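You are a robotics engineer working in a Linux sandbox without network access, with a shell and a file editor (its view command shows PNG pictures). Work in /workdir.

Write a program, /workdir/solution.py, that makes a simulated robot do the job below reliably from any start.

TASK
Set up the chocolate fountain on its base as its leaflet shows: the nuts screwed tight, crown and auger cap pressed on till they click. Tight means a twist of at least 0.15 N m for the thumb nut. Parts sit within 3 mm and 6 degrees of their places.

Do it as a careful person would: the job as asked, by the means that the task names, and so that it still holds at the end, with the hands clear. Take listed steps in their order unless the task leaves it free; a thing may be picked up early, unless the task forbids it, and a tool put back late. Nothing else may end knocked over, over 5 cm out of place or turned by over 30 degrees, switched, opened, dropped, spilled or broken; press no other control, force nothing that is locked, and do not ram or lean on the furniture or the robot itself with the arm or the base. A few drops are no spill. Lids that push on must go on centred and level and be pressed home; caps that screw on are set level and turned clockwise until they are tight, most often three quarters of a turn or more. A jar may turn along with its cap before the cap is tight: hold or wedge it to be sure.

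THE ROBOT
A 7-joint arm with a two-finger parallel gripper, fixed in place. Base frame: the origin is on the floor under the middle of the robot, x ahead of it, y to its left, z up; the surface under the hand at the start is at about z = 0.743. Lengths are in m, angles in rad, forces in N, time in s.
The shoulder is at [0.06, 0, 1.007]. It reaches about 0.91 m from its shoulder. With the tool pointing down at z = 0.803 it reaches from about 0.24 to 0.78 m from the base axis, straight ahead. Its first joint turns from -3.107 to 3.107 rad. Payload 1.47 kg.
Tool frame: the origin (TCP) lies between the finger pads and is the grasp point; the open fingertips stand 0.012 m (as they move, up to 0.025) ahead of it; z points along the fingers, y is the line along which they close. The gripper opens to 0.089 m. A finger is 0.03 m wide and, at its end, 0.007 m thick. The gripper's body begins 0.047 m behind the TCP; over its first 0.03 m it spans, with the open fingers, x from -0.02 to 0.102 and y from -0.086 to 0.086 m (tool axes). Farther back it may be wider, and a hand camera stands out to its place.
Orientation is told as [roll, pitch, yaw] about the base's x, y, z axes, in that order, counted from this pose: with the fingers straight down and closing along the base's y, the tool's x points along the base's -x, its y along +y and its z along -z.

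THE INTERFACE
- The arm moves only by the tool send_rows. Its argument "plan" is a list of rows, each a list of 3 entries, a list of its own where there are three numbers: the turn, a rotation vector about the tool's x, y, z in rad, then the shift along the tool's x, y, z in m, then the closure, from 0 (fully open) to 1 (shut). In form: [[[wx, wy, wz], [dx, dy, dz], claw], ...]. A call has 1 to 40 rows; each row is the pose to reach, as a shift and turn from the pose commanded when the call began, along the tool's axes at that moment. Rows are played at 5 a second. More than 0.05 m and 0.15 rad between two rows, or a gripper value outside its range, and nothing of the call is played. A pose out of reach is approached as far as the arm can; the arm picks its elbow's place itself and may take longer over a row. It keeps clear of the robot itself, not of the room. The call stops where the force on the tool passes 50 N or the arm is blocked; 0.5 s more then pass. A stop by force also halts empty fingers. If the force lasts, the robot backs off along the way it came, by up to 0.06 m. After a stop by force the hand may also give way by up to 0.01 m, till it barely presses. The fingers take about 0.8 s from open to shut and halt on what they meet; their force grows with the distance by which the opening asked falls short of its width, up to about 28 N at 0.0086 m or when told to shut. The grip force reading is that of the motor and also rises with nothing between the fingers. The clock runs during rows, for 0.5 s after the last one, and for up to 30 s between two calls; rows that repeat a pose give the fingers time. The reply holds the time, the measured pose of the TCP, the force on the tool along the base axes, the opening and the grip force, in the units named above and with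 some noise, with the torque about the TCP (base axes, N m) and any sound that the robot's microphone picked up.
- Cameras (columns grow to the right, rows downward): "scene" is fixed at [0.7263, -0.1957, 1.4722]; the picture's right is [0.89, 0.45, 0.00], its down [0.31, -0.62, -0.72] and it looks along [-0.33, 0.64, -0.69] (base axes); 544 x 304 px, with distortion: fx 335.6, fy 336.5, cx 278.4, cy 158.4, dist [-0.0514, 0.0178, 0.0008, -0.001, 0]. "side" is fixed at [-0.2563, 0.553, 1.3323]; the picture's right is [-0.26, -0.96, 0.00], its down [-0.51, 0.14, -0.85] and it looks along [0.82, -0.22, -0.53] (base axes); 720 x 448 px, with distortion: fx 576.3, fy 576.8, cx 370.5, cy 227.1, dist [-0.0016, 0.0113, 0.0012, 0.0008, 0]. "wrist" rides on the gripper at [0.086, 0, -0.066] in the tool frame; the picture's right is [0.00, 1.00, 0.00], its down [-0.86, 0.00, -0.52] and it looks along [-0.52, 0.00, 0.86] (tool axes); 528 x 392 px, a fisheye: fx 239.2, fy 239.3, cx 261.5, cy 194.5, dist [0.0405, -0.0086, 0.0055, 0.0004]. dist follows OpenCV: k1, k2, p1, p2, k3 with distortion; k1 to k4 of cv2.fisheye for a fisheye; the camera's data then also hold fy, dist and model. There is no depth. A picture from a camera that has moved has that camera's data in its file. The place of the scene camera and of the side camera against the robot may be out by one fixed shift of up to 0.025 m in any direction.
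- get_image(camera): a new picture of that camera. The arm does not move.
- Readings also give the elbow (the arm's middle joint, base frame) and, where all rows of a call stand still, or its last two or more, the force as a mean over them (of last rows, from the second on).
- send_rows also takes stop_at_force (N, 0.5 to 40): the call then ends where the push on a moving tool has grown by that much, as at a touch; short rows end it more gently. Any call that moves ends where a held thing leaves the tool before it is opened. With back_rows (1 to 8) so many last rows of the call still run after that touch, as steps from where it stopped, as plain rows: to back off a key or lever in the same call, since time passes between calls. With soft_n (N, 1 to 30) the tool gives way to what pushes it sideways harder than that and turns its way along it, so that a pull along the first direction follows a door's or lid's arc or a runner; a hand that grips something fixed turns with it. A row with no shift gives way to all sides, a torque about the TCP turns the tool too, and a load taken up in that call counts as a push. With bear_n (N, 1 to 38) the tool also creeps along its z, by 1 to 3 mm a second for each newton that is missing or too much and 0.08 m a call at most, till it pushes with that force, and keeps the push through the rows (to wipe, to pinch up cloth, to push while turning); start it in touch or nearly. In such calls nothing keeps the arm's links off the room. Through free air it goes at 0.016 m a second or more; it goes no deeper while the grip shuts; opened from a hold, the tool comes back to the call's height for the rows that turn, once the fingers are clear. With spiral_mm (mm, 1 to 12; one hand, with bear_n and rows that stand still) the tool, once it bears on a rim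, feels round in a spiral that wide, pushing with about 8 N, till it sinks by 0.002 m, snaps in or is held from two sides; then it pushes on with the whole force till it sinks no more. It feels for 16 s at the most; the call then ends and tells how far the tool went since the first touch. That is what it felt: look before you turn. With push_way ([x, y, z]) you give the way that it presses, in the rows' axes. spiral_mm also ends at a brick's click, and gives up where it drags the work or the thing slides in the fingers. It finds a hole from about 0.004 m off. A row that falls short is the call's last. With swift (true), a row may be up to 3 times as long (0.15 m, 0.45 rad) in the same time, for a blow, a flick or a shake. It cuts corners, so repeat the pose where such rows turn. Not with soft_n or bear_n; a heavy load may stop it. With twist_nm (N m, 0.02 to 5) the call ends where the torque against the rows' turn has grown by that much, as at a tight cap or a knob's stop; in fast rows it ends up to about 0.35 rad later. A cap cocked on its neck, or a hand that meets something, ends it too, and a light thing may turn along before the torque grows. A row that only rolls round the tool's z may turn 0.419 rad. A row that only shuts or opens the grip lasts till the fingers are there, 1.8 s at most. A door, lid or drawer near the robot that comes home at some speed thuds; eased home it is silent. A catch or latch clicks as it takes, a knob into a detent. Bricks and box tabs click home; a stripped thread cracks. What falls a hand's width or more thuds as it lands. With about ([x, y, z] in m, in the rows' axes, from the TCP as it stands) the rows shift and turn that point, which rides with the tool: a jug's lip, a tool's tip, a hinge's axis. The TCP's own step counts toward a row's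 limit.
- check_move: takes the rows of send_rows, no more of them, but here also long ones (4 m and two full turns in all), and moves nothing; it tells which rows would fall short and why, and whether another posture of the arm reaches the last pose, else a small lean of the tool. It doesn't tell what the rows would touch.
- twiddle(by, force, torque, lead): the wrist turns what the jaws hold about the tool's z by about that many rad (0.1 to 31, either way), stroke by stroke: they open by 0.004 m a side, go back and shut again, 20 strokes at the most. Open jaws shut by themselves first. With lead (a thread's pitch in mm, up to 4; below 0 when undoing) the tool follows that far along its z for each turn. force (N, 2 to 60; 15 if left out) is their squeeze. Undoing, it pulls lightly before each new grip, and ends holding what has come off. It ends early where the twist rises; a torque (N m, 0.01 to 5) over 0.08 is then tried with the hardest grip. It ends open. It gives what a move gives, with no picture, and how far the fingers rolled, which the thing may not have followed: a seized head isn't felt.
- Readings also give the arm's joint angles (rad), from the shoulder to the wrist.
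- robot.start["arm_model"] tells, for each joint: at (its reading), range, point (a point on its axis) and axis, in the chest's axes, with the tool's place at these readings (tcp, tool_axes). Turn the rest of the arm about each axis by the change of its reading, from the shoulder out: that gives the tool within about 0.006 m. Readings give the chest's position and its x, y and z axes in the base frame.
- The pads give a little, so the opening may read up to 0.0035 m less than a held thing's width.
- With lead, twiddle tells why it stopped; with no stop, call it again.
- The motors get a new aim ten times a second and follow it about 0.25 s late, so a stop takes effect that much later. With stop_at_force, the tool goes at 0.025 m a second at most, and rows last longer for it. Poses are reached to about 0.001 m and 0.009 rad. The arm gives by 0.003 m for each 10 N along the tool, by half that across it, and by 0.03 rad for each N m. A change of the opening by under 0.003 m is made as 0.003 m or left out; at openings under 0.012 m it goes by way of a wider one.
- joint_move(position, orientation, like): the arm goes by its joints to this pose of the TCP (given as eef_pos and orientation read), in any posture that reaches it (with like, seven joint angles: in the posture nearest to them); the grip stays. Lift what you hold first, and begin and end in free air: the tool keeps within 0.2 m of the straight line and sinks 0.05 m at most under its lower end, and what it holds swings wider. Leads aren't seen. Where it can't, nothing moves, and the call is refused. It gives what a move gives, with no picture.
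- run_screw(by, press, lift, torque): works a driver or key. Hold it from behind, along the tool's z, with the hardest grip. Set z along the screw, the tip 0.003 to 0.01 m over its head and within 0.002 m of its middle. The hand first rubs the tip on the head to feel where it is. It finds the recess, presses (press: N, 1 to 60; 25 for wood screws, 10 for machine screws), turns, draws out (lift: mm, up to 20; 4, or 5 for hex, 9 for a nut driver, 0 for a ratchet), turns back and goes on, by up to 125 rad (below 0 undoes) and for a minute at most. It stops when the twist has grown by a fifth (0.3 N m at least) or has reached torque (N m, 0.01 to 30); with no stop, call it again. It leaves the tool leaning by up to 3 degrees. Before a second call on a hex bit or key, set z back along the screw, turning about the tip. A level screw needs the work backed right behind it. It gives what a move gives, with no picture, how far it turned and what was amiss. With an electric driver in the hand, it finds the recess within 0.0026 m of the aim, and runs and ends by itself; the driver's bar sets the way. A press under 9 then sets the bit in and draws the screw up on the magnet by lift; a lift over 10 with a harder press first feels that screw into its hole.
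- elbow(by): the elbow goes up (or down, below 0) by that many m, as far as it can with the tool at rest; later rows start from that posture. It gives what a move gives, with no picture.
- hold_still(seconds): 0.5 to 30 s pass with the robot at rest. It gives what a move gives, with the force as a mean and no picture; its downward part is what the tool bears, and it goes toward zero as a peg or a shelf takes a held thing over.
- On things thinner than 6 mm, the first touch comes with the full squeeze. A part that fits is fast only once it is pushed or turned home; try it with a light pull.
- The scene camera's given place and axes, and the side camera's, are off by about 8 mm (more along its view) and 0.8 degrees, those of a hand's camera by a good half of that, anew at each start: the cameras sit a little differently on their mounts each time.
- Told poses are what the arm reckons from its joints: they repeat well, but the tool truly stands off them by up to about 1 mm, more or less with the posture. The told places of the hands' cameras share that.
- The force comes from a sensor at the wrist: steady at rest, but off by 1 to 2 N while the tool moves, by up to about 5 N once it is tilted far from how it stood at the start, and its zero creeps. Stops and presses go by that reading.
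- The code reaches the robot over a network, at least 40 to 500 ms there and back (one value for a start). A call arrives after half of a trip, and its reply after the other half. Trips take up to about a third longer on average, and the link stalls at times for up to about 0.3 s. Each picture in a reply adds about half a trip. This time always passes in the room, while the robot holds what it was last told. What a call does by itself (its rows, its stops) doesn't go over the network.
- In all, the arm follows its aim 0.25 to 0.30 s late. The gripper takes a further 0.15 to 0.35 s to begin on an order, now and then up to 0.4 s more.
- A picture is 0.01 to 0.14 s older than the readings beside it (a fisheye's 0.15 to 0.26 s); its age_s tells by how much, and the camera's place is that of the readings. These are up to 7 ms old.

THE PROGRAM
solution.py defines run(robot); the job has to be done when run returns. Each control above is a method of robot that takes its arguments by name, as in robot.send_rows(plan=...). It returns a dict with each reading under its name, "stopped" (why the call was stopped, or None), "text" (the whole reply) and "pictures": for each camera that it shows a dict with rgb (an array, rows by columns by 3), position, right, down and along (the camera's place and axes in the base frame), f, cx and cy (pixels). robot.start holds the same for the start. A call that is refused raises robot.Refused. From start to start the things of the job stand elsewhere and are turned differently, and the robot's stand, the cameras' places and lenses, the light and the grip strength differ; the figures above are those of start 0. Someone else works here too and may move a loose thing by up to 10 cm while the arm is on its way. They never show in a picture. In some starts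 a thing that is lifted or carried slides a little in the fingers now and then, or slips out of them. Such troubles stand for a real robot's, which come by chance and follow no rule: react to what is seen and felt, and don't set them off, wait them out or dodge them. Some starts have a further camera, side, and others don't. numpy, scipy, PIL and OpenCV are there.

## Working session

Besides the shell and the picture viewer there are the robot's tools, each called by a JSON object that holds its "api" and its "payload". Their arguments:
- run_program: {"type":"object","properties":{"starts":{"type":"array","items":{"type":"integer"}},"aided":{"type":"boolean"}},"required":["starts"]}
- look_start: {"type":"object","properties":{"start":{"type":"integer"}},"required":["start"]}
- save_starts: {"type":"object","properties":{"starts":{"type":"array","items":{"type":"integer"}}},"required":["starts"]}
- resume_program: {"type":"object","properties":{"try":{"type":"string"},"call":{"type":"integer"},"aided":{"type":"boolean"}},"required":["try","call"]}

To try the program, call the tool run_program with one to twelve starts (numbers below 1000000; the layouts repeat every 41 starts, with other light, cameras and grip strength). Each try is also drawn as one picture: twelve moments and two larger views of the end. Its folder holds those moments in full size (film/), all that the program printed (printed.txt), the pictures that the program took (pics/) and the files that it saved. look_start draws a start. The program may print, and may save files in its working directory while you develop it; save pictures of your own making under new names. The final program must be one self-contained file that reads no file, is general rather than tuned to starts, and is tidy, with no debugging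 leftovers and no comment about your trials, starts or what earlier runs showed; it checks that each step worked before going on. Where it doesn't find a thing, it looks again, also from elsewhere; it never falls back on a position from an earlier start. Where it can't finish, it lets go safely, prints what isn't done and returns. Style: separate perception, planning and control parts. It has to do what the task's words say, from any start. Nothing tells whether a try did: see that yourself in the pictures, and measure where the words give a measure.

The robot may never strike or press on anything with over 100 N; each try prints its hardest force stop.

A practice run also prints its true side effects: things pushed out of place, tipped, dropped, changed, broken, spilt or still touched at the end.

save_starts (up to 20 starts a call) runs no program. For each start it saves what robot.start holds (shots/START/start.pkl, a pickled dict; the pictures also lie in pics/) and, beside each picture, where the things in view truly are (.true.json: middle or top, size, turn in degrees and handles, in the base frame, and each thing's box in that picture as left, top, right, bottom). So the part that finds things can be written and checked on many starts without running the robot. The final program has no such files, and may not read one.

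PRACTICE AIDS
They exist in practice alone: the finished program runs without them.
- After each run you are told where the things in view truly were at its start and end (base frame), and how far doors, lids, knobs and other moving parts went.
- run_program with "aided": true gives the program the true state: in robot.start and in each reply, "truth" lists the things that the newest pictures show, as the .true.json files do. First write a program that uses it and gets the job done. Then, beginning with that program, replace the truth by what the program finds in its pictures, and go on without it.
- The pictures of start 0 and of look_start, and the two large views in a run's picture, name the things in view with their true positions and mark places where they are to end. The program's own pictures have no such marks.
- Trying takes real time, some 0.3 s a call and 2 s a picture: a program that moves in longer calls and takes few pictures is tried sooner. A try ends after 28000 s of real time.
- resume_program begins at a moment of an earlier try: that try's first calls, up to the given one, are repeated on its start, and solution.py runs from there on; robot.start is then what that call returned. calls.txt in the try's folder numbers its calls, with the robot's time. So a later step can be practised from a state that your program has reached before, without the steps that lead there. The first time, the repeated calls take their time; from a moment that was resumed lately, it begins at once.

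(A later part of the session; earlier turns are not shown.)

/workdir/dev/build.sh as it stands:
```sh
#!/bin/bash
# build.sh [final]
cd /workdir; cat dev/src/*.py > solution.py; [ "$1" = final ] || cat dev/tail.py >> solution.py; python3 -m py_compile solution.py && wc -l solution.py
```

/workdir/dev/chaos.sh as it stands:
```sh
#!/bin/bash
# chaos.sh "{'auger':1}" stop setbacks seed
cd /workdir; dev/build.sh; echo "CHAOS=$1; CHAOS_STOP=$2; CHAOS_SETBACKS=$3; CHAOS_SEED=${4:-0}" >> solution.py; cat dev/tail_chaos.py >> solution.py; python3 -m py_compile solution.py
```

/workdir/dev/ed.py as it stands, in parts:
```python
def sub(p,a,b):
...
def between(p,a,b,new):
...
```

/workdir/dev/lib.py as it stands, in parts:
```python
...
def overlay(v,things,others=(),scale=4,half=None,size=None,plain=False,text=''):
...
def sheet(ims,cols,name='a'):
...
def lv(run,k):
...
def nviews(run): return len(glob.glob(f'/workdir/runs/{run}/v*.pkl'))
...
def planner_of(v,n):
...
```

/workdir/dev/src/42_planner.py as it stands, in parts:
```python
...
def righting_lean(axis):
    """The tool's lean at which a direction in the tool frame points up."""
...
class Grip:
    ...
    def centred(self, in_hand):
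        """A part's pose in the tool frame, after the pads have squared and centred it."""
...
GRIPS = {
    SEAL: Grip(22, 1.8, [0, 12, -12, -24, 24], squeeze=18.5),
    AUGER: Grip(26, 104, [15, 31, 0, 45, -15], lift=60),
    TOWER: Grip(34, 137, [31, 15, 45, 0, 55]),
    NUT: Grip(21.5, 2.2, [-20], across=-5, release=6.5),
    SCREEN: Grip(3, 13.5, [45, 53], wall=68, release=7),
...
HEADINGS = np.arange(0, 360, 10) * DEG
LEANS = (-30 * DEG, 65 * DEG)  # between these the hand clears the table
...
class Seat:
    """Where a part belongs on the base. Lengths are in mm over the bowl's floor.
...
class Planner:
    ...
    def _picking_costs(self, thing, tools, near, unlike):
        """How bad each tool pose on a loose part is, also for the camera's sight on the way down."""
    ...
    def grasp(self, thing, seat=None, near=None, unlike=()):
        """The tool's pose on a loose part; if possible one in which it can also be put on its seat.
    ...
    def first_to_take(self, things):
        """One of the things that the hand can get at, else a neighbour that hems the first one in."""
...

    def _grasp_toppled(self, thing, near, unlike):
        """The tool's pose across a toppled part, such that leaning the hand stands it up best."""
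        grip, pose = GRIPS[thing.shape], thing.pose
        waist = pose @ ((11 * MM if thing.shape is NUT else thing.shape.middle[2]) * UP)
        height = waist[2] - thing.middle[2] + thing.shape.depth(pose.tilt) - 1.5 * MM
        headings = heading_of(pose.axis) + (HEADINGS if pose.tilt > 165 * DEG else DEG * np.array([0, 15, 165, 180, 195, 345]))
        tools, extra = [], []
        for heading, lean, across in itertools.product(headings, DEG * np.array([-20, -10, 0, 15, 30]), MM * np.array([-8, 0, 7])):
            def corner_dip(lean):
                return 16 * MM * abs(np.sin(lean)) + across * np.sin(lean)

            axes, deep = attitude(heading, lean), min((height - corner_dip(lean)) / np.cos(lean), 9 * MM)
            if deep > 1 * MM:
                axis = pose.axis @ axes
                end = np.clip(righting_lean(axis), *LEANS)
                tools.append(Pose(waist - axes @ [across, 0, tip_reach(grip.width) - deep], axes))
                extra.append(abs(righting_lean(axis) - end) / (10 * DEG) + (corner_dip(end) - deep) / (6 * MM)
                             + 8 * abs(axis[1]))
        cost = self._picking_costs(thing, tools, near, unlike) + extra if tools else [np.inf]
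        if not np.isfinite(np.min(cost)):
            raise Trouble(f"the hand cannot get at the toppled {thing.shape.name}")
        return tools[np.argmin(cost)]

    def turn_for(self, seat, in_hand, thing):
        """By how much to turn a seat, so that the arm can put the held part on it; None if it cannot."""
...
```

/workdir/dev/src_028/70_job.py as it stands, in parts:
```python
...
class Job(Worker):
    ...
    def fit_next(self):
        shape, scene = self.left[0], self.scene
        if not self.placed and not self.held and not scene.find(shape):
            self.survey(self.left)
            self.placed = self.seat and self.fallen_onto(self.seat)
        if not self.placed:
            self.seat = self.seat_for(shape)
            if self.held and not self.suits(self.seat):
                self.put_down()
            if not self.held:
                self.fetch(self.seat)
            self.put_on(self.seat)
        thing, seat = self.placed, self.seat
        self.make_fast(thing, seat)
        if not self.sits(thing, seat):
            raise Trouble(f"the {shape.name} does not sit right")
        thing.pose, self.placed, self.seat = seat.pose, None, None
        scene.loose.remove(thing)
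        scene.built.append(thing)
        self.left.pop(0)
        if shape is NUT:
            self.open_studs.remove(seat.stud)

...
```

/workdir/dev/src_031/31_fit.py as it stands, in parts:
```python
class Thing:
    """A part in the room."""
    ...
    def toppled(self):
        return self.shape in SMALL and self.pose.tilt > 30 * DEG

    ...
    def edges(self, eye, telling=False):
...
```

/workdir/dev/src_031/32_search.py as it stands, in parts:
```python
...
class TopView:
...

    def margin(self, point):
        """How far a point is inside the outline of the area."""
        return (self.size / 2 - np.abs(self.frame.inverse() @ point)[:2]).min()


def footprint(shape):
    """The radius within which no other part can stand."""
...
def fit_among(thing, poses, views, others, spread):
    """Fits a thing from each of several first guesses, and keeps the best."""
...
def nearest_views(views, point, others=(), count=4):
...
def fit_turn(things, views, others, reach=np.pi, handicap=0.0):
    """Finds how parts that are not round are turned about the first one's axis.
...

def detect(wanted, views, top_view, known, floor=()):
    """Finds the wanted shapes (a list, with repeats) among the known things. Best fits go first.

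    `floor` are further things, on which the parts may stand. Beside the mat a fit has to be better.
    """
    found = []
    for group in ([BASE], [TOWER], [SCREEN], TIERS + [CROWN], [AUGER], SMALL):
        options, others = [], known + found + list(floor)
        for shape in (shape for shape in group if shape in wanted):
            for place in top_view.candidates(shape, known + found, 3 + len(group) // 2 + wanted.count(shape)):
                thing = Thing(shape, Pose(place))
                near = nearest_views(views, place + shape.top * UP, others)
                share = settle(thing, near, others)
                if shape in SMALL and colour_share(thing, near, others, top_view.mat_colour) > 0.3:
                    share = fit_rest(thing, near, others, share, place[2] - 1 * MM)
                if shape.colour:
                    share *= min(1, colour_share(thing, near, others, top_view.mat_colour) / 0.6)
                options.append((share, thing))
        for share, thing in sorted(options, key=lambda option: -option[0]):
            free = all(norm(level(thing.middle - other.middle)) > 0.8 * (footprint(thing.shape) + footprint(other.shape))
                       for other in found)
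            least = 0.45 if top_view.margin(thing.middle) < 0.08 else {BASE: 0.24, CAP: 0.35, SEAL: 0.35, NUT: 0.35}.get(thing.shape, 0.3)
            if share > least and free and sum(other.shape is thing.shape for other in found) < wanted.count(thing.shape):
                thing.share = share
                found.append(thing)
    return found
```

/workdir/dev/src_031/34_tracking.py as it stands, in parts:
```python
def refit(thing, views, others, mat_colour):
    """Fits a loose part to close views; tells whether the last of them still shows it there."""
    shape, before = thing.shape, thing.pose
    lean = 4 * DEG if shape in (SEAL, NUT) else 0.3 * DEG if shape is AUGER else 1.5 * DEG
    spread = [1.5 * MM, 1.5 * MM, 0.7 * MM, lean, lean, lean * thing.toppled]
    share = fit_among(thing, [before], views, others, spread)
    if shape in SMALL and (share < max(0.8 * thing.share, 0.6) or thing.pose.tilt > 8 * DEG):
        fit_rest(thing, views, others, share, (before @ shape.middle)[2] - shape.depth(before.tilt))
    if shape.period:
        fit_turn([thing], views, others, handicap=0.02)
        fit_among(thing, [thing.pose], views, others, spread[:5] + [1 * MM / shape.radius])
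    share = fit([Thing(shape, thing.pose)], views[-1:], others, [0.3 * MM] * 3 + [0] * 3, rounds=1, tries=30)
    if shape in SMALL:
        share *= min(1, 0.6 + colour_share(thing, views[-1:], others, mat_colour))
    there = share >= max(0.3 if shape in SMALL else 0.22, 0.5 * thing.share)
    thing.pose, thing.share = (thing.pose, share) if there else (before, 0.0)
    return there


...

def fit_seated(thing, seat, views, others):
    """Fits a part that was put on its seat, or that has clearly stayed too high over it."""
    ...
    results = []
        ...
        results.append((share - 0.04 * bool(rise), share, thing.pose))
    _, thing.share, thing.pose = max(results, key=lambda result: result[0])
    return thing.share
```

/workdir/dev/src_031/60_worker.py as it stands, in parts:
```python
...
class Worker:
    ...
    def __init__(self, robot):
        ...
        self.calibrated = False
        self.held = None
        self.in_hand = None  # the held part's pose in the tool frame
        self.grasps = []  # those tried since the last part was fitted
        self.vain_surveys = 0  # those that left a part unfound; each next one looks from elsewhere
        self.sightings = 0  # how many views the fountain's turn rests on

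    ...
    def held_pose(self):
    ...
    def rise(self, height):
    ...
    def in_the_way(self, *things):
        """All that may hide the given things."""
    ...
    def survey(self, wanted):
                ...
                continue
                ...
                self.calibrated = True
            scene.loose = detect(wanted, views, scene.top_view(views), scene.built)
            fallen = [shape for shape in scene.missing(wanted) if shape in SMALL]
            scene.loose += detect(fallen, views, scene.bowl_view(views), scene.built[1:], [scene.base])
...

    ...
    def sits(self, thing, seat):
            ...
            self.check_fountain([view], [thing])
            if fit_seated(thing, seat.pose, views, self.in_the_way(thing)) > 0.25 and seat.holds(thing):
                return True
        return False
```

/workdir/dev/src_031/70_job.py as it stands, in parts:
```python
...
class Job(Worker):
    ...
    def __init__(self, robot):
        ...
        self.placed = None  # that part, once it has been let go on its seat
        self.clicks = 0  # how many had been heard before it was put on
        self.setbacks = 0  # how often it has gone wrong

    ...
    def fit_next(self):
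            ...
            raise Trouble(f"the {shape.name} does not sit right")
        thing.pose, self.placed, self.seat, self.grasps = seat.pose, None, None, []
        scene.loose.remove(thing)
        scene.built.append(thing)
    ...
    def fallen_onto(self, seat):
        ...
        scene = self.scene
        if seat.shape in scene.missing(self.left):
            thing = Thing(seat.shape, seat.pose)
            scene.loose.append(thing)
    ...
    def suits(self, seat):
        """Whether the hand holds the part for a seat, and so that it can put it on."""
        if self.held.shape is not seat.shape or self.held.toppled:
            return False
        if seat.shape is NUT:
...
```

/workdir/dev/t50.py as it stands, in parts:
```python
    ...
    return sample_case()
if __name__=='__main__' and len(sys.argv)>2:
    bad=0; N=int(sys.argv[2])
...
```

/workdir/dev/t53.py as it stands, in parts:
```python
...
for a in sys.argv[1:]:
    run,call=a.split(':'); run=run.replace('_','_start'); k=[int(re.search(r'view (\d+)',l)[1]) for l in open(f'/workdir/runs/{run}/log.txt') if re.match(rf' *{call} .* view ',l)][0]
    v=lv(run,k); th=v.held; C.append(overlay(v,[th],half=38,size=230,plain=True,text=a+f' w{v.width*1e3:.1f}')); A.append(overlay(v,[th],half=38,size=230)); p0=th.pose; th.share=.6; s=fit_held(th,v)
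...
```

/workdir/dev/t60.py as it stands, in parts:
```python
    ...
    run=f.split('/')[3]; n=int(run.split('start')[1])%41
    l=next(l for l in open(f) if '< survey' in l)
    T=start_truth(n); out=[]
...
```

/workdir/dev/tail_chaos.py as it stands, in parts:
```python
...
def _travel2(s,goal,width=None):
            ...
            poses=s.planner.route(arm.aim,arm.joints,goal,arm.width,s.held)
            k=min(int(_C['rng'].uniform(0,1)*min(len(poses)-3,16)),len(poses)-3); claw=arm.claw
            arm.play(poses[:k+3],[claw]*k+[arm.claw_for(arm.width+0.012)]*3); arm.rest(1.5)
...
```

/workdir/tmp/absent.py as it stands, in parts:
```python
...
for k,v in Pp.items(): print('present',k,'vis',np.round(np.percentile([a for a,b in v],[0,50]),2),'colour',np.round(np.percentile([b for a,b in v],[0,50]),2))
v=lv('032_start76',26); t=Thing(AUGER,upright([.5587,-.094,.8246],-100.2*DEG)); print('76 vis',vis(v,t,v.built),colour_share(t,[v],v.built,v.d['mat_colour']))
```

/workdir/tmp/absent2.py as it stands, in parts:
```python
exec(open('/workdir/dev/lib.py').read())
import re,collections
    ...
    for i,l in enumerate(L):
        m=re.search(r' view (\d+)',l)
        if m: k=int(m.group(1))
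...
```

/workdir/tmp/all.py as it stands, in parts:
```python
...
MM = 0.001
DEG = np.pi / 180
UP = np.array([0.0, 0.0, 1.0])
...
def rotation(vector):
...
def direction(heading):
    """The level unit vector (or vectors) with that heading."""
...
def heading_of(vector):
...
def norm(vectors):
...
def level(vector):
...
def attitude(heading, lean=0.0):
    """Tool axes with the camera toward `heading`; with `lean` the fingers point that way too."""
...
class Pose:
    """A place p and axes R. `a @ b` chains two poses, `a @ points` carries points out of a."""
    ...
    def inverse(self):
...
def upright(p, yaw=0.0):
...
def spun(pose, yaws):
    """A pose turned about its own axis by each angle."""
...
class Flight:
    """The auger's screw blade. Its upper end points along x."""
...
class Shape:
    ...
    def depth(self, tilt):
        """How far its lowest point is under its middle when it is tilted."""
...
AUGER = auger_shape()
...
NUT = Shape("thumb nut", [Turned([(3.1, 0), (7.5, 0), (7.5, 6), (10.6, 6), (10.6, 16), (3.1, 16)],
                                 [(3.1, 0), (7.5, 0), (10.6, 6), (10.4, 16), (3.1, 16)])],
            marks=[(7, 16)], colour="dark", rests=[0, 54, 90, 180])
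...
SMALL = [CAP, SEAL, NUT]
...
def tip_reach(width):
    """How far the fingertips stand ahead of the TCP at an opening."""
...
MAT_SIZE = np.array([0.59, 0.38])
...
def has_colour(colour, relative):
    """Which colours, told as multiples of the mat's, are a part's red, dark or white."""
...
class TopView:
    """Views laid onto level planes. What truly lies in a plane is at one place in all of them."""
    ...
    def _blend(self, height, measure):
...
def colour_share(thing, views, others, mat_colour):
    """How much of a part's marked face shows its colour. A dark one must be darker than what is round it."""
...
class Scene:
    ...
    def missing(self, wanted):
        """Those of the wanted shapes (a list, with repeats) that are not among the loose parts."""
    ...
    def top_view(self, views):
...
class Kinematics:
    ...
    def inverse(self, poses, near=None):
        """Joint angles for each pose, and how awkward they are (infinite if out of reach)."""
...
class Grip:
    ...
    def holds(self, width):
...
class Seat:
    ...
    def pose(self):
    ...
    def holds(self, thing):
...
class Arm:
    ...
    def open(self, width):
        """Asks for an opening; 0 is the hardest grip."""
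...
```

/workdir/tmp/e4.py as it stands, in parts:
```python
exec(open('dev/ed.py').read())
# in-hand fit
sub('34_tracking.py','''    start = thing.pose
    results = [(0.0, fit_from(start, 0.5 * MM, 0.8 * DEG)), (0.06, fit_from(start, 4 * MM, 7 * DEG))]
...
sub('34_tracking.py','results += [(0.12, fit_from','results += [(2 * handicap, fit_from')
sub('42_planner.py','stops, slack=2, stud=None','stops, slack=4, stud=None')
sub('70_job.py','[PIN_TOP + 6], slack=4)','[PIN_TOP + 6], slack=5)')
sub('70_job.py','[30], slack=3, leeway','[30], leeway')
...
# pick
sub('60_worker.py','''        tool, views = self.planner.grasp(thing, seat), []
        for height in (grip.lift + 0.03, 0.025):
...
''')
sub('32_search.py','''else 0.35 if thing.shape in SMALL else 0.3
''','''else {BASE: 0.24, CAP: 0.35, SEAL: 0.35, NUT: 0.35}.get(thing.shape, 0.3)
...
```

```bash
cd /workdir && python3 - <<'E'
exec(open('dev/ed.py').read())
sub('34_tracking.py','''def fit_seated(thing, seat, views, others):''','''def fit_seated(thing, seat, views, others, mat_colour):''')
sub('34_tracking.py','''    _, thing.share, thing.pose = max(results, key=lambda result: result[0])
    return thing.share
''','''    _, thing.share, thing.pose = max(results, key=lambda result: result[0])
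    if thing.shape.colour:
        thing.share *= min(1, colour_share(thing, views, others, mat_colour) / 0.4)
    return thing.share
''')
sub('60_worker.py','''            if fit_seated(thing, seat.pose, views, self.in_the_way(thing)) > 0.25 and seat.holds(thing):
''','''            share = fit_seated(thing, seat.pose, views, self.in_the_way(thing), self.scene.mat_colour)
            if share > 0.25 and seat.holds(thing):
''')
sub('70_job.py','''        self.clicks = 0  # how many had been heard before it was put on
''','''        self.lost_over_seat = False  # whether it last left the hand over its seat
        self.clicks = 0  # how many had been heard before it was put on
''')
sub('70_job.py','''        self.held = None
        self.arm.open(self.arm.width + 6 * MM)
        self.rise(0.06)
''','''        if self.seat and (self.held or self.placed):
            place = self.held_pose().p if self.held else self.seat.pose.p
            self.lost_over_seat = norm(level(place - self.seat.pose.p)) < 0.04
        self.held = None
        self.arm.open(self.arm.width + 6 * MM)
        self.rise(0.06)
''')
sub('70_job.py','''        if seat.shape in scene.missing(self.left):
''','''        if self.lost_over_seat and seat.shape in scene.missing(self.left):
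''')
sub('70_job.py','''        thing.pose, self.placed, self.seat, self.grasps = seat.pose, None, None, []
''','''        thing.pose, self.placed, self.seat = seat.pose, None, None
        self.grasps, self.lost_over_seat = [], False
''')
E
cat > tmp/la.py <<'E'
exec(open('/workdir/dev/lib.py').read())
import re
def survey_views(run):
    L=open(f'runs/{run}/log.txt').read(); L=L[L.index('CHAOS'):]; L=L[L.index('> survey'):L.index('< survey')]
    return [lv(run,int(k)) for k in re.findall(r' view (\d+)',L)]
if __name__=='__main__':
    ims=[]
    for run in ('032_start76','032_start79','032_start53'):
        V=survey_views(run)[:6]; v=V[0]; tv=TopView(V,v.mat,MAT_SIZE+0.24,v.d['mat_colour'])
        w=tv._blend(0.013,lambda im:has_colour('white',im/tv.mat_colour))
        rgb=np.stack([tv._blend(0.013,lambda im:im[...,c].astype(float)) for c in (2,1,0)],-1)
        ims.append(np.vstack([cv2.resize(x.astype(np.uint8)[::-1],None,fx=.62,fy=.62,interpolation=cv2.INTER_AREA) for x in (rgb,np.dstack([w*255]*3))]))
    sheet(ims,3)
E
python3 tmp/la.py
```

```text
(no output)
```

View /workdir/tmp/a.png

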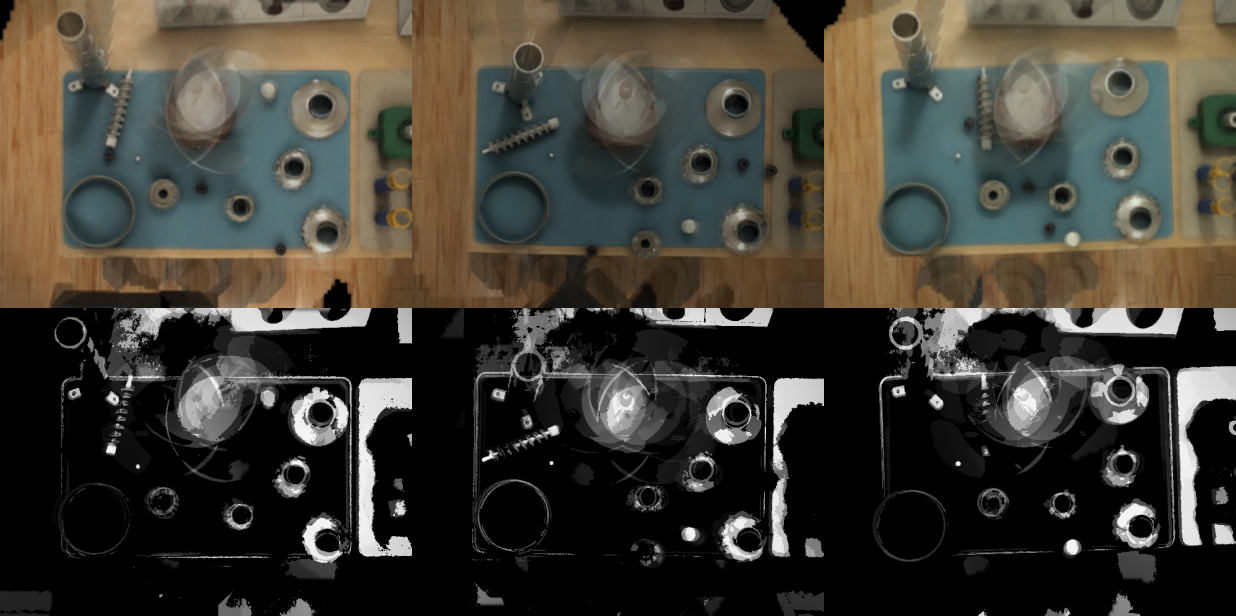

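```bash
cd /workdir && python3 - <<'E'
exec(open('dev/ed.py').read())
sub('31_fit.py',"return self.shape in SMALL and self.pose.tilt > 30 * DEG","return self.pose.tilt > 30 * DEG")
sub('32_search.py','''    def margin(self, point):
''','''    def lying_augers(self, count):
        """The likeliest middles and headings of the auger on its side: its blade is a row of cross edges."""
        ways, headings, scores = self._blend(Flight.RADIUS, self._edge_ways), np.arange(0, 180, 5) * DEG, []
        offsets = self.CELL * (np.arange(-56, 57) + 1j * np.arange(-56, 57)[:, None])
        for turn in np.exp(-1j * headings):
            along, aside = np.abs((offsets * turn).real), np.abs((offsets * turn).imag)
            bar = (along < (Flight.TOP - Flight.BOTTOM) / 2) & (aside < Flight.RADIUS)
            scores.append(cv2.filter2D((ways * turn ** 2).real, -1, bar / bar.sum()))
        score, best = np.max(scores, 0).ravel(), np.argmax(scores, 0).ravel()
        places = self.ground.reshape(-1, 3) + Flight.RADIUS * UP
        for _ in range(count):
            k = score.argmax()
            yield places[k], self.frame.yaw + headings[best[k]]
            score[norm(places - places[k]) < 0.04] = -1

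    def margin(self, point):
''')
sub('32_search.py','''def detect(wanted, views, top_view, known, floor=()):
''','''def fit_lying_auger(thing, views, others):
    """Its blade fits however far it is screwed along itself, so that is tried out, for its ends."""
    turns = np.arange(-360, 361, 30) * DEG
    poses = [thing.pose @ upright(turn / (2 * np.pi) * Flight.PITCH * UP, turn) for turn in turns]
    return fit_among(thing, poses, views, others, [0.5 * MM] * 3 + [0.5 * DEG] * 3)


def find_lying_auger(views, top_view, others):
    """A list with the auger, if it is seen lying on its side."""
    found = []
    for (middle, heading), side in itertools.product(top_view.lying_augers(3), (-90 * DEG, 90 * DEG)):
        R, near = rotation(side * direction(heading + np.pi / 2)), nearest_views(views, middle, others)
        thing = Thing(AUGER, Pose(middle - R @ AUGER.middle, R))
        fit_among(thing, spun(thing.pose, np.arange(0, 360, 60) * DEG), near, others,
                  [3 * MM, 3 * MM, 1.5 * MM, 1.5 * DEG, 1.5 * DEG, 4 * DEG])
        thing.share = fit_lying_auger(thing, near, others)
        found.append(thing)
    return [thing for thing in sorted(found, key=lambda thing: -thing.share)[:1] if thing.share > 0.3]


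def detect(wanted, views, top_view, known, floor=()):
''')
E
cat > tmp/la2.py <<'E'
exec(open('/workdir/tmp/la.py').read().split("if __name__")[0])
ims=[]
for run in ('032_start76','032_start79','032_start53','032_start71'):
    V=survey_views(run)[:6]; v=V[0]; tv=TopView(V,v.mat,MAT_SIZE+0.24,v.d['mat_colour'])
    w=lv(run,nviews(run)-1); others=[t for t in w.things if t.shape is not AUGER]
    tr=[x for u in V for x in u.truth if 'auger' in x['name'] and 'cap' not in x['name']][0]
    print(run,'truth',tr['centre'],tr['yaw'],tr['tilt'],[(np.round(p,3).tolist(),round(h/DEG)) for p,h in tv.lying_augers(3)])
    _f=fit_lying_auger; res=[]
    def fit_lying_auger(t,*a):
        s=_f(t,*a); res.append(round(s,2)); return s
    t0=time.time(); r=find_lying_auger(V,tv,others); fit_lying_auger=_f
    print('  ',res,[(t.middle*1e3,round(t.pose.tilt/DEG,1),round(heading_of(t.pose.axis)/DEG)) for t in r],'%.0fs'%(time.time()-t0))
    if r: ims.append(overlay(nearest_views(V,r[0].middle,others)[0],r,others,size=400))
sheet(ims,3)
E
python3 tmp/la2.py | cut -c1-200
```

```text
032_start76 truth [0.573, 0.068, 0.756] 75.0 90 [([0.314, -0.346, 0.756], -35), ([0.46, -0.289, 0.756], -20), ([0.567, -0.336, 0.756], 0)]
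   [np.float64(0.13), np.float64(0.14), np.float64(0.14), np.float64(0.15), np.float64(0.15), np.float64(0.13)] [] 6s
032_start79 truth [0.289, 0.496, 0.756] 68.0 90 [([0.078, 0.442, 0.756], -29), ([0.037, 0.397, 0.756], 131), ([-0.037, 0.415, 0.756], -39)]
   [np.float64(0.08), np.float64(0.09), np.float64(0.15), np.float64(0.17), np.float64(0.14), np.float64(0.14)] [] 5s
032_start53 truth [0.558, 0.453, 0.756] 135.0 90 [([0.608, 0.072, 0.756], 38), ([0.674, 0.022, 0.756], -37), ([0.637, 0.125, 0.756], 58)]
   [np.float64(0.12), np.float64(0.12), np.float64(0.11), np.float64(0.15), np.float64(0.13), np.float64(0.13)] [] 6s
032_start71 truth [0.344, 0.462, 0.824] -45.0 0 [([0.513, 0.099, 0.756], 44), ([0.694, 0.282, 0.756], 49), ([0.078, 0.581, 0.756], -46)]
   [np.float64(0.15), np.float64(0.17), 0.0, 0.0, np.float64(0.13), np.float64(0.11)] [] 4sTraceback (most recent call last):
  File "/workdir/tmp/la2.py", line 14, in <module>
    sheet(ims,3)
    ~~~~~^^^^^^^
  File "<string>", line 38, in sheet
IndexError: list index out of range
```

View /workdir/tmp/a.png

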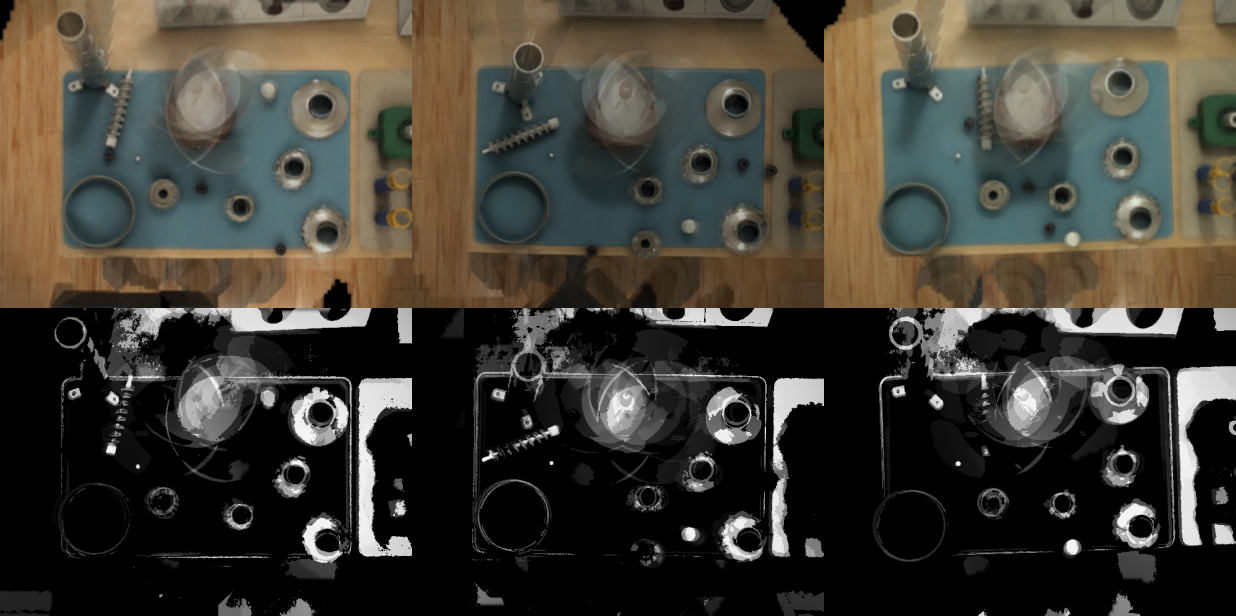

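```bash
cd /workdir && python3 - <<'E'
exec(open('dev/ed.py').read())
between('32_search.py','    def lying_augers(self, count):','    def margin(self, point):','''    def lying_augers(self, taken, count):
        """The likeliest middles and headings of the auger on its side, where its blade is a row of stripes."""
        shade = self._blend(Flight.RADIUS, lambda image: np.log(image[..., 0] + 20.0))
        ripple = shade - cv2.GaussianBlur(shade, (0, 0), 0.4 * Flight.PITCH / self.CELL)
        for thing in taken:
            ripple[norm(level(self.ground - thing.pose.p)) < 1.15 * footprint(thing.shape)] = 0
        offsets = self.CELL * (np.arange(-56, 57) + 1j * np.arange(-56, 57)[:, None])
        headings, scores = np.arange(0, 180, 5) * DEG, []
        for local in offsets * np.exp(-1j * headings)[:, None, None]:
            bar = (np.abs(local.real) < (Flight.TOP - Flight.BOTTOM) / 2) & (np.abs(local.imag) < 0.6 * Flight.RADIUS)
            phase = 2 * np.pi * local.real / Flight.PITCH
            scores.append(np.hypot(*(cv2.filter2D(ripple, -1, bar * wave(phase)) for wave in (np.cos, np.sin))))
        score, best = np.max(scores, 0).ravel(), np.argmax(scores, 0).ravel()
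        places = self.ground.reshape(-1, 3) + Flight.RADIUS * UP
        for _ in range(count):
            k = score.argmax()
            yield places[k], self.frame.yaw + headings[best[k]]
            score[norm(places - places[k]) < 0.04] = -1

''')
sub('32_search.py','top_view.lying_augers(3)','top_view.lying_augers(others, 4)')
E
sed -i 's/tv.lying_augers(3)/tv.lying_augers(others,4)/; s/res.append(round(s,2))/res.append(round(float(s),2))/' tmp/la2.py; python3 tmp/la2.py | cut -c1-220
```

```text
032_start76 truth [0.573, 0.068, 0.756] 75.0 90 [([0.187, -0.341, 0.756], -90), ([0.187, -0.399, 0.756], -90), ([0.227, -0.335, 0.756], 75), ([0.219, -0.424, 0.756], -90)]
   [0.0, 0.0, 0.13, 0.23, 0.12, 0.13, 0.12, 0.12] [] 4s
032_start79 truth [0.289, 0.496, 0.756] 68.0 90 [([0.283, 0.489, 0.756], -19), ([0.838, 0.31, 0.756], 46), ([0.846, 0.223, 0.756], -44), ([0.321, 0.474, 0.756], -24)]
   [0.6, 0.48, 0.02, 0.01, 0.0, 0.0, 0.36, 0.36] [(array([287.98, 497.02, 755.83]), np.float64(89.8), 158)] 7s
032_start53 truth [0.558, 0.453, 0.756] 135.0 90 [([0.493, 0.834, 0.756], 58), ([0.467, 0.797, 0.756], 3), ([0.508, 0.797, 0.756], -7), ([0.458, 0.757, 0.756], 93)]
   [0.0, 0.0, 0.0, 0.0, 0.09, 0.09, 0.08, 0.09] [] 3s
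032_start71 truth [0.344, 0.462, 0.824] -45.0 0 [([0.431, 0.774, 0.756], 44), ([0.438, 0.814, 0.756], 44), ([0.466, 0.752, 0.756], 94), ([0.347, 0.728, 0.756], 89)]
   [0.18, 0.15, 0.0, 0.0, 0.06, 0.06, 0.16, 0.17] [] 3s
```

```bash
cd /workdir && python3 - <<'E'
exec(open('dev/ed.py').read())
sub('32_search.py','''        ripple = shade - cv2.GaussianBlur(shade, (0, 0), 0.4 * Flight.PITCH / self.CELL)
''','''        ripple = np.tanh((shade - cv2.GaussianBlur(shade, (0, 0), 0.4 * Flight.PITCH / self.CELL)) / 0.1)
        ripple[self.margin(self.ground) < 0.06] = 0
''')
sub('32_search.py','''    def margin(self, point):
        """How far a point is inside the outline of the area."""
        return (self.size / 2 - np.abs(self.frame.inverse() @ point)[:2]).min()
''','''    def margin(self, points):
        """How far points are inside the outline of the area."""
        return (self.size / 2 - np.abs(self.frame.inverse() @ points)[..., :2]).min(-1)
''')
E
python3 tmp/la2.py | cut -c1-220
```

```text
032_start76 truth [0.573, 0.068, 0.756] 75.0 90 [([0.569, 0.061, 0.756], -10), ([0.607, 0.051, 0.756], -15), ([0.529, 0.068, 0.756], -10), ([0.667, 0.171, 0.756], -5)]
   [0.4, 0.48, 0.37, 0.34, 0.19, 0.2, 0.14, 0.12] [(array([572.35,  67.81, 755.26]), np.float64(91.8), -15)] 10s
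032_start79 truth [0.289, 0.496, 0.756] 68.0 90 [([0.283, 0.489, 0.756], -19), ([0.245, 0.504, 0.756], -24), ([0.321, 0.474, 0.756], -24), ([0.363, 0.6, 0.756], -4)]
   [0.6, 0.48, 0.4, 0.41, 0.36, 0.36, 0.24, 0.19] [(array([287.98, 497.02, 755.83]), np.float64(89.8), 158)] 10s
032_start53 truth [0.558, 0.453, 0.756] 135.0 90 [([0.558, 0.447, 0.756], 48), ([0.587, 0.477, 0.756], 43), ([0.506, 0.634, 0.756], 38), ([0.532, 0.416, 0.756], 63)]
   [0.35, 0.43, 0.28, 0.3, 0.14, 0.12, 0.14, 0.15] [(array([557.66, 453.97, 758.36]), np.float64(91.9), 45)] 9s
032_start71 truth [0.344, 0.462, 0.824] -45.0 0 [([0.378, 0.616, 0.756], 124), ([0.345, 0.646, 0.756], 79), ([0.378, 0.188, 0.756], 49), ([0.356, 0.686, 0.756], 74)]
   [0.0, 0.0, 0.0, 0.0, 0.13, 0.14, 0.0, 0.0] [] 3s
```

View /workdir/tmp/a.png

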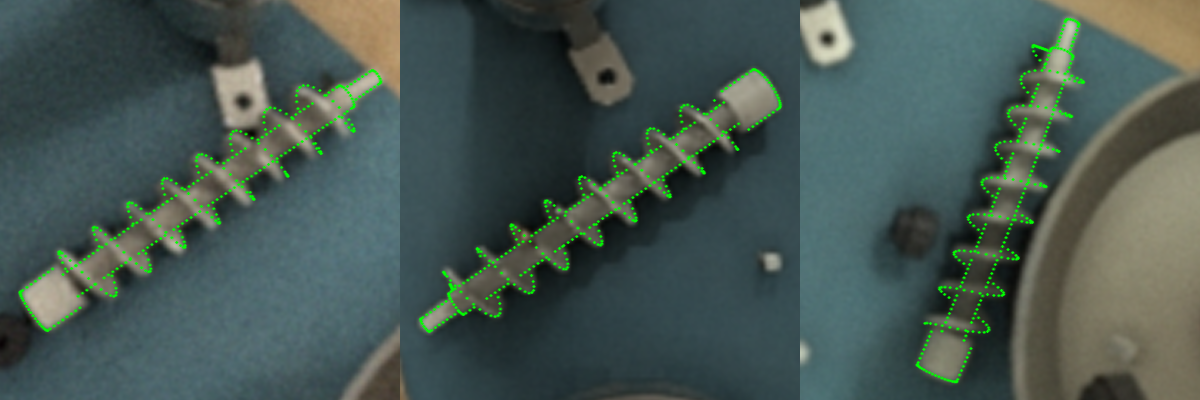

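```bash
cd /workdir && python3 - <<'E'
exec(open('dev/ed.py').read())
sub('32_search.py','top_view.lying_augers(others, 4)','top_view.lying_augers(others, 3)')
sub('60_worker.py','''            scene.loose = detect(wanted, views, scene.top_view(views), scene.built)
''','''            top_view = scene.top_view(views)
            scene.loose = detect(wanted, views, top_view, scene.built)
            if AUGER in scene.missing(wanted):
                scene.loose += find_lying_auger(views, top_view, scene.things)
''')
sub('34_tracking.py','''0.3 * DEG if shape is AUGER else 1.5 * DEG
''','''0.3 * DEG if shape is AUGER and not thing.toppled else 1.5 * DEG
''')
sub('34_tracking.py','''    if shape.period:
        fit_turn([thing], views, others, handicap=0.02)
''','''    if shape is AUGER and thing.toppled:
        fit_lying_auger(thing, views, others)
    elif shape.period:
        fit_turn([thing], views, others, handicap=0.02)
''')
sub('70_job.py','''        if self.held.shape is not seat.shape or self.held.toppled:
''','''        if self.held.shape is not seat.shape or self.held.toppled and seat.shape in SMALL:
''')
between('42_planner.py','    def _grasp_toppled(self, thing, near, unlike):','        cost = self._picking_costs(thing, tools, near, unlike) + extra','''    def _grasp_toppled(self, thing, near, unlike):
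        """The tool's pose across a toppled part, such that leaning the hand stands it up best."""
        grip, pose = GRIPS[thing.shape], thing.pose
        waists = {NUT: [11], AUGER: [120, 100, 80, 60]}.get(thing.shape, [thing.shape.middle[2] / MM])
        turns = HEADINGS if pose.tilt > 165 * DEG else DEG * np.array([0, 15, 165, 180, 195, 345])
        tools, extra = [], []
        for waist, turn, lean, across in itertools.product(pose @ np.outer(waists, MM * UP), turns,
                                                           DEG * np.array([-28, -20, -10, 0, 15, 30]),
                                                           MM * np.array([-8, 0, 7])):
            def corner_dip(lean):
                return 16 * MM * abs(np.sin(lean)) + across * np.sin(lean)

            height = waist[2] - thing.middle[2] + thing.shape.depth(pose.tilt) - 1.5 * MM
            axes, deep = attitude(heading_of(pose.axis) + turn, lean), min((height - corner_dip(lean)) / np.cos(lean), 9 * MM)
            if deep > 1 * MM:
                axis = pose.axis @ axes
                end = np.clip(righting_lean(axis), *LEANS)
                tools.append(Pose(waist - axes @ [across, 0, tip_reach(grip.width) - deep], axes))
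                extra.append(abs(righting_lean(axis) - end) / (10 * DEG) + (corner_dip(end) - deep) / (6 * MM)
                             + 8 * abs(axis[1]) + abs(norm(waist - pose.p) - MM * waists[0]) / 0.04)
''')
E
cat > tmp/la3.py <<'E'
exec(open('/workdir/tmp/la.py').read().split("if __name__")[0])
for run in ('032_start76','032_start79','032_start53'):
    V=survey_views(run)[:6]; v=V[0]; tv=TopView(V,v.mat,MAT_SIZE+0.24,v.d['mat_colour'])
    w=lv(run,nviews(run)-1); w.loose=[t for t in w.loose if t.shape is not AUGER]
    a=find_lying_auger(V,tv,w.built+w.loose)[0]; w.loose.append(a); K,sc,P=planner_of(w,0)
    seat=Seat(sc.base,AUGER,10,[30],leeway=42*DEG)
    t=P.first_to_take([a]); print(run,'first',t.shape.name)
    if t is not a: sc.loose.remove(t); print('  then',P.first_to_take([a]).shape.name)
    try:
        tool=P.grasp(a); ih=tool.inverse()@a.pose
        print('  lean %.0f'%(np.arccos(-tool.R[2,2])/DEG),'righting %.0f'%(righting_lean(ih.axis)/DEG),'at',(a.pose.inverse()@(tool@[0,0,.015]))*1e3,'turn',P.turn_for(seat,GRIPS[AUGER].centred(ih),a))
    except Trouble as e: print('  ',e)
E
python3 tmp/la3.py | cut -c1-200
```

```text
032_start76 first auger
  lean 10 righting 82 at [ 0.6   2.01 67.77] turn 1.2217304763960306
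032_start79 first auger
  lean 10 righting 80 at [ -0.49  -0.44 128.25] turn 0.3490658503988659
032_start53 first thumb nut
  then crown
   the hand cannot get at the toppled auger
```

```bash
cd /workdir && sed -i "s/k=min(int(_C\['rng'\].uniform(0,1)\*min(len(poses)-3,16)),len(poses)-3)/k=min(int(_C['rng'].uniform(0.3,1.05)*min(len(poses)-3,16)),len(poses)-3)/" dev/tail_chaos.py && dev/chaos.sh "{'auger':1}" 2 4 0
```

```text
2542 solution.py
```

{"api": "run_program", "payload": {"starts": [76,79,72,75], "aided": true}}

```text
start 76: the program ran to its end; ended at 289 s after 130 calls; force stops 0; side effects: none; picture: runs/033_start76/film.png
truly, at the start (base frame, m): fountain base middle [0.561, -0.094, 0.791], turned -90.0 degrees; shaft seal middle [0.278, -0.107, 0.747], turned 88.0 degrees; fountain auger middle [0.47, 0.033, 0.824], turned -90.0 degrees; fountain tower middle [0.638, 0.129, 0.822], turned 22.0 degrees; crumb screen middle [0.365, 0.111, 0.755], turned -90.0 degrees; largest tier middle [0.573, -0.335, 0.756], turned -90.0 degrees; large tier middle [0.322, -0.348, 0.756], turned -101.0 degrees; small tier middle [0.45, -0.283, 0.756], turned -96.0 degrees; smallest tier middle [0.372, -0.175, 0.756], turned -90.0 degrees; thumb nut middle [0.477, 0.091, 0.751], turned 120.0 degrees; thumb nut middle [0.409, -0.097, 0.751], turned -107.0 degrees; thumb nut middle [0.286, -0.256, 0.751], turned -95.0 degrees; fountain crown middle [0.399, -0.018, 0.754], turned 157.0 degrees; auger cap middle [0.606, -0.233, 0.757], turned 130.0 degrees
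truly, at the end (base frame, m): fountain base middle [0.561, -0.094, 0.791], turned -90.0 degrees; shaft seal middle [0.561, -0.094, 0.82], turned 110.0 degrees; fountain auger middle [0.56, -0.093, 0.906], turned -89.0 degrees; fountain tower middle [0.638, 0.129, 0.822], turned 22.0 degrees; crumb screen middle [0.365, 0.111, 0.755], turned -90.0 degrees; largest tier middle [0.573, -0.335, 0.756], turned -90.0 degrees; large tier middle [0.322, -0.348, 0.756], turned -101.0 degrees; small tier middle [0.45, -0.283, 0.756], turned -96.0 degrees; smallest tier middle [0.372, -0.175, 0.756], turned -90.0 degrees; thumb nut middle [0.477, 0.091, 0.751], turned 120.0 degrees; thumb nut middle [0.409, -0.097, 0.751], turned -107.0 degrees; thumb nut middle [0.286, -0.256, 0.751], turned -95.0 degrees; fountain crown middle [0.399, -0.018, 0.754], turned 157.0 degrees; auger cap middle [0.606, -0.233, 0.757], turned 130.0 degrees; chocolate fountain leaflet middle [0.849, -0.218, 0.873], turned -87.0 degrees
chaos auger 4 9
Once more: the auger left the fingers.
chaos stop at 2
time 288.6 calls 130 views 24

start 79: the program ran to its end; ended at 746 s after 284 calls; force stops 0; side effects: none; picture: runs/033_start79/film.png
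truly, at the start (base frame, m): fountain base middle [0.465, 0.384, 0.791], turned -45.0 degrees; shaft seal middle [0.276, 0.31, 0.748], turned 44.0 degrees; fountain auger middle [0.309, 0.426, 0.824], turned -45.0 degrees; fountain tower middle [0.35, 0.573, 0.822], turned 32.0 degrees; crumb screen middle [0.182, 0.404, 0.755], turned -45.0 degrees; largest tier middle [0.642, 0.239, 0.756], turned -45.0 degrees; large tier middle [0.486, 0.043, 0.756], turned 89.0 degrees; small tier middle [0.513, 0.204, 0.756], turned -45.0 degrees; smallest tier middle [0.401, 0.24, 0.756], turned -43.0 degrees; thumb nut middle [0.233, 0.23, 0.748], turned -51.0 degrees; thumb nut middle [0.575, 0.144, 0.751], turned 110.0 degrees; thumb nut middle [0.607, 0.094, 0.75], turned -137.0 degrees; fountain crown middle [0.321, 0.166, 0.754], turned -10.0 degrees; auger cap middle [0.409, 0.131, 0.757], turned -43.0 degrees
truly, at the end (base frame, m): fountain base middle [0.465, 0.384, 0.791], turned -45.0 degrees; shaft seal middle [0.465, 0.384, 0.82], turned 30.0 degrees; fountain auger middle [0.468, 0.418, 0.836], turned -126.0 degrees; fountain tower middle [0.35, 0.573, 0.822], turned 32.0 degrees; crumb screen middle [0.182, 0.404, 0.755], turned -45.0 degrees; largest tier middle [0.642, 0.239, 0.756], turned -45.0 degrees; large tier middle [0.486, 0.043, 0.756], turned 89.0 degrees; small tier middle [0.513, 0.204, 0.756], turned -45.0 degrees; smallest tier middle [0.401, 0.24, 0.756], turned -43.0 degrees; thumb nut middle [0.233, 0.23, 0.748], turned -51.0 degrees; thumb nut middle [0.575, 0.144, 0.751], turned 110.0 degrees; thumb nut middle [0.607, 0.094, 0.75], turned -137.0 degrees; fountain crown middle [0.321, 0.166, 0.754], turned -10.0 degrees; auger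 cap middle [0.409, 0.131, 0.757], turned -43.0 degrees
chaos auger 4 9
Once more: the auger left the fingers.
Once more: the auger is not to be found.
Once more: the auger is not to be found.
Once more: the auger is not to be found.
Once more: the auger is not to be found.
chaos stop at 1
time 746.4 calls 284 views 70

start 72: the program ran to its end; ended at 289 s after 132 calls; force stops 0; side effects: none; picture: runs/033_start72/film.png
truly, at the start (base frame, m): fountain base middle [0.5, 0.419, 0.791], turned -45.0 degrees; shaft seal middle [0.276, 0.583, 0.748], turned -11.0 degrees; fountain auger middle [0.344, 0.462, 0.824], turned -45.0 degrees; fountain tower middle [0.409, 0.613, 0.822], turned -165.0 degrees; crumb screen middle [0.215, 0.443, 0.755], turned -45.0 degrees; largest tier middle [0.683, 0.317, 0.756], turned 155.0 degrees; large tier middle [0.528, 0.113, 0.756], turned -45.0 degrees; small tier middle [0.556, 0.246, 0.756], turned -44.0 degrees; smallest tier middle [0.441, 0.267, 0.756], turned -45.0 degrees; thumb nut middle [0.356, 0.253, 0.751], turned 72.0 degrees; thumb nut middle [0.375, 0.179, 0.751], turned 18.0 degrees; thumb nut middle [0.409, 0.209, 0.751], turned -107.0 degrees; fountain crown middle [0.334, 0.333, 0.754], turned -161.0 degrees; auger cap middle [0.443, 0.167, 0.757], turned 120.0 degrees; lantern cell middle [0.614, 0.022, 0.774], turned -45.0 degrees; lantern cell middle [0.662, -0.026, 0.774], turned -45.0 degrees
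truly, at the end (base frame, m): fountain base middle [0.5, 0.419, 0.791], turned -45.0 degrees; shaft seal middle [0.5, 0.419, 0.82], turned -36.0 degrees; fountain auger middle [0.5, 0.419, 0.906], turned -44.0 degrees; fountain tower middle [0.409, 0.613, 0.822], turned -165.0 degrees; crumb screen middle [0.215, 0.443, 0.755], turned -45.0 degrees; largest tier middle [0.683, 0.317, 0.756], turned 155.0 degrees; large tier middle [0.528, 0.113, 0.756], turned -45.0 degrees; small tier middle [0.556, 0.246, 0.756], turned -44.0 degrees; smallest tier middle [0.441, 0.267, 0.756], turned -45.0 degrees; thumb nut middle [0.356, 0.253, 0.751], turned 72.0 degrees; thumb nut middle [0.375, 0.179, 0.751], turned 18.0 degrees; thumb nut middle [0.409, 0.209, 0.751], turned -107.0 degrees; fountain crown middle [0.334, 0.333, 0.754], turned -161.0 degrees; auger cap middle [0.443, 0.167, 0.757], turned 120.0 degrees; chocolate fountain leaflet middle [0.665, 0.668, 0.873], turned -44.0 degrees
chaos auger 3 9
Once more: the auger left the fingers.
chaos stop at 2
time 288.7 calls 132 views 24

start 75: the program ran to its end; ended at 765 s after 276 calls; force stops 0; side effects: none; picture: runs/033_start75/film.png
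truly, at the start (base frame, m): fountain base middle [0.606, 0.313, 0.791], turned -45.0 degrees; shaft seal middle [0.381, 0.191, 0.748], turned 40.0 degrees; fountain auger middle [0.451, 0.356, 0.824], turned -45.0 degrees; fountain tower middle [0.466, 0.486, 0.822], turned -24.0 degrees; crumb screen middle [0.315, 0.306, 0.755], turned -23.0 degrees; largest tier middle [0.784, 0.202, 0.756], turned -122.0 degrees; large tier middle [0.634, 0.007, 0.756], turned -45.0 degrees; small tier middle [0.655, 0.133, 0.756], turned -45.0 degrees; smallest tier middle [0.454, 0.233, 0.756], turned 35.0 degrees; thumb nut middle [0.401, 0.399, 0.751], turned -166.0 degrees; thumb nut middle [0.437, 0.101, 0.75], turned -8.0 degrees; thumb nut middle [0.576, 0.107, 0.751], turned 54.0 degrees; fountain crown middle [0.711, 0.066, 0.754], turned 39.0 degrees; auger cap middle [0.551, 0.187, 0.757], turned 78.0 degrees; lantern cell middle [0.72, -0.084, 0.774], turned -45.0 degrees
truly, at the end (base frame, m): fountain base middle [0.606, 0.313, 0.791], turned -45.0 degrees; shaft seal middle [0.606, 0.313, 0.82], turned 35.0 degrees; fountain auger middle [0.626, 0.335, 0.833], turned -104.0 degrees; fountain tower middle [0.466, 0.486, 0.822], turned -24.0 degrees; crumb screen middle [0.315, 0.306, 0.755], turned -23.0 degrees; largest tier middle [0.784, 0.202, 0.756], turned -122.0 degrees; large tier middle [0.634, 0.007, 0.756], turned -45.0 degrees; small tier middle [0.655, 0.133, 0.756], turned -45.0 degrees; smallest tier middle [0.454, 0.233, 0.756], turned 35.0 degrees; thumb nut middle [0.401, 0.399, 0.751], turned -166.0 degrees; thumb nut middle [0.437, 0.101, 0.75], turned -8.0 degrees; thumb nut middle [0.576, 0.107, 0.751], turned 54.0 degrees; fountain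 crown middle [0.711, 0.066, 0.754], turned 39.0 degrees; auger cap middle [0.551, 0.187, 0.757], turned 78.0 degrees
chaos auger 4 9
Once more: the auger left the fingers.
Once more: the auger is not to be found.
Once more: the auger is not to be found.
Once more: the auger is not to be found.
Once more: the auger is not to be found.
chaos stop at 1
time 765.0 calls 276 views 69
```

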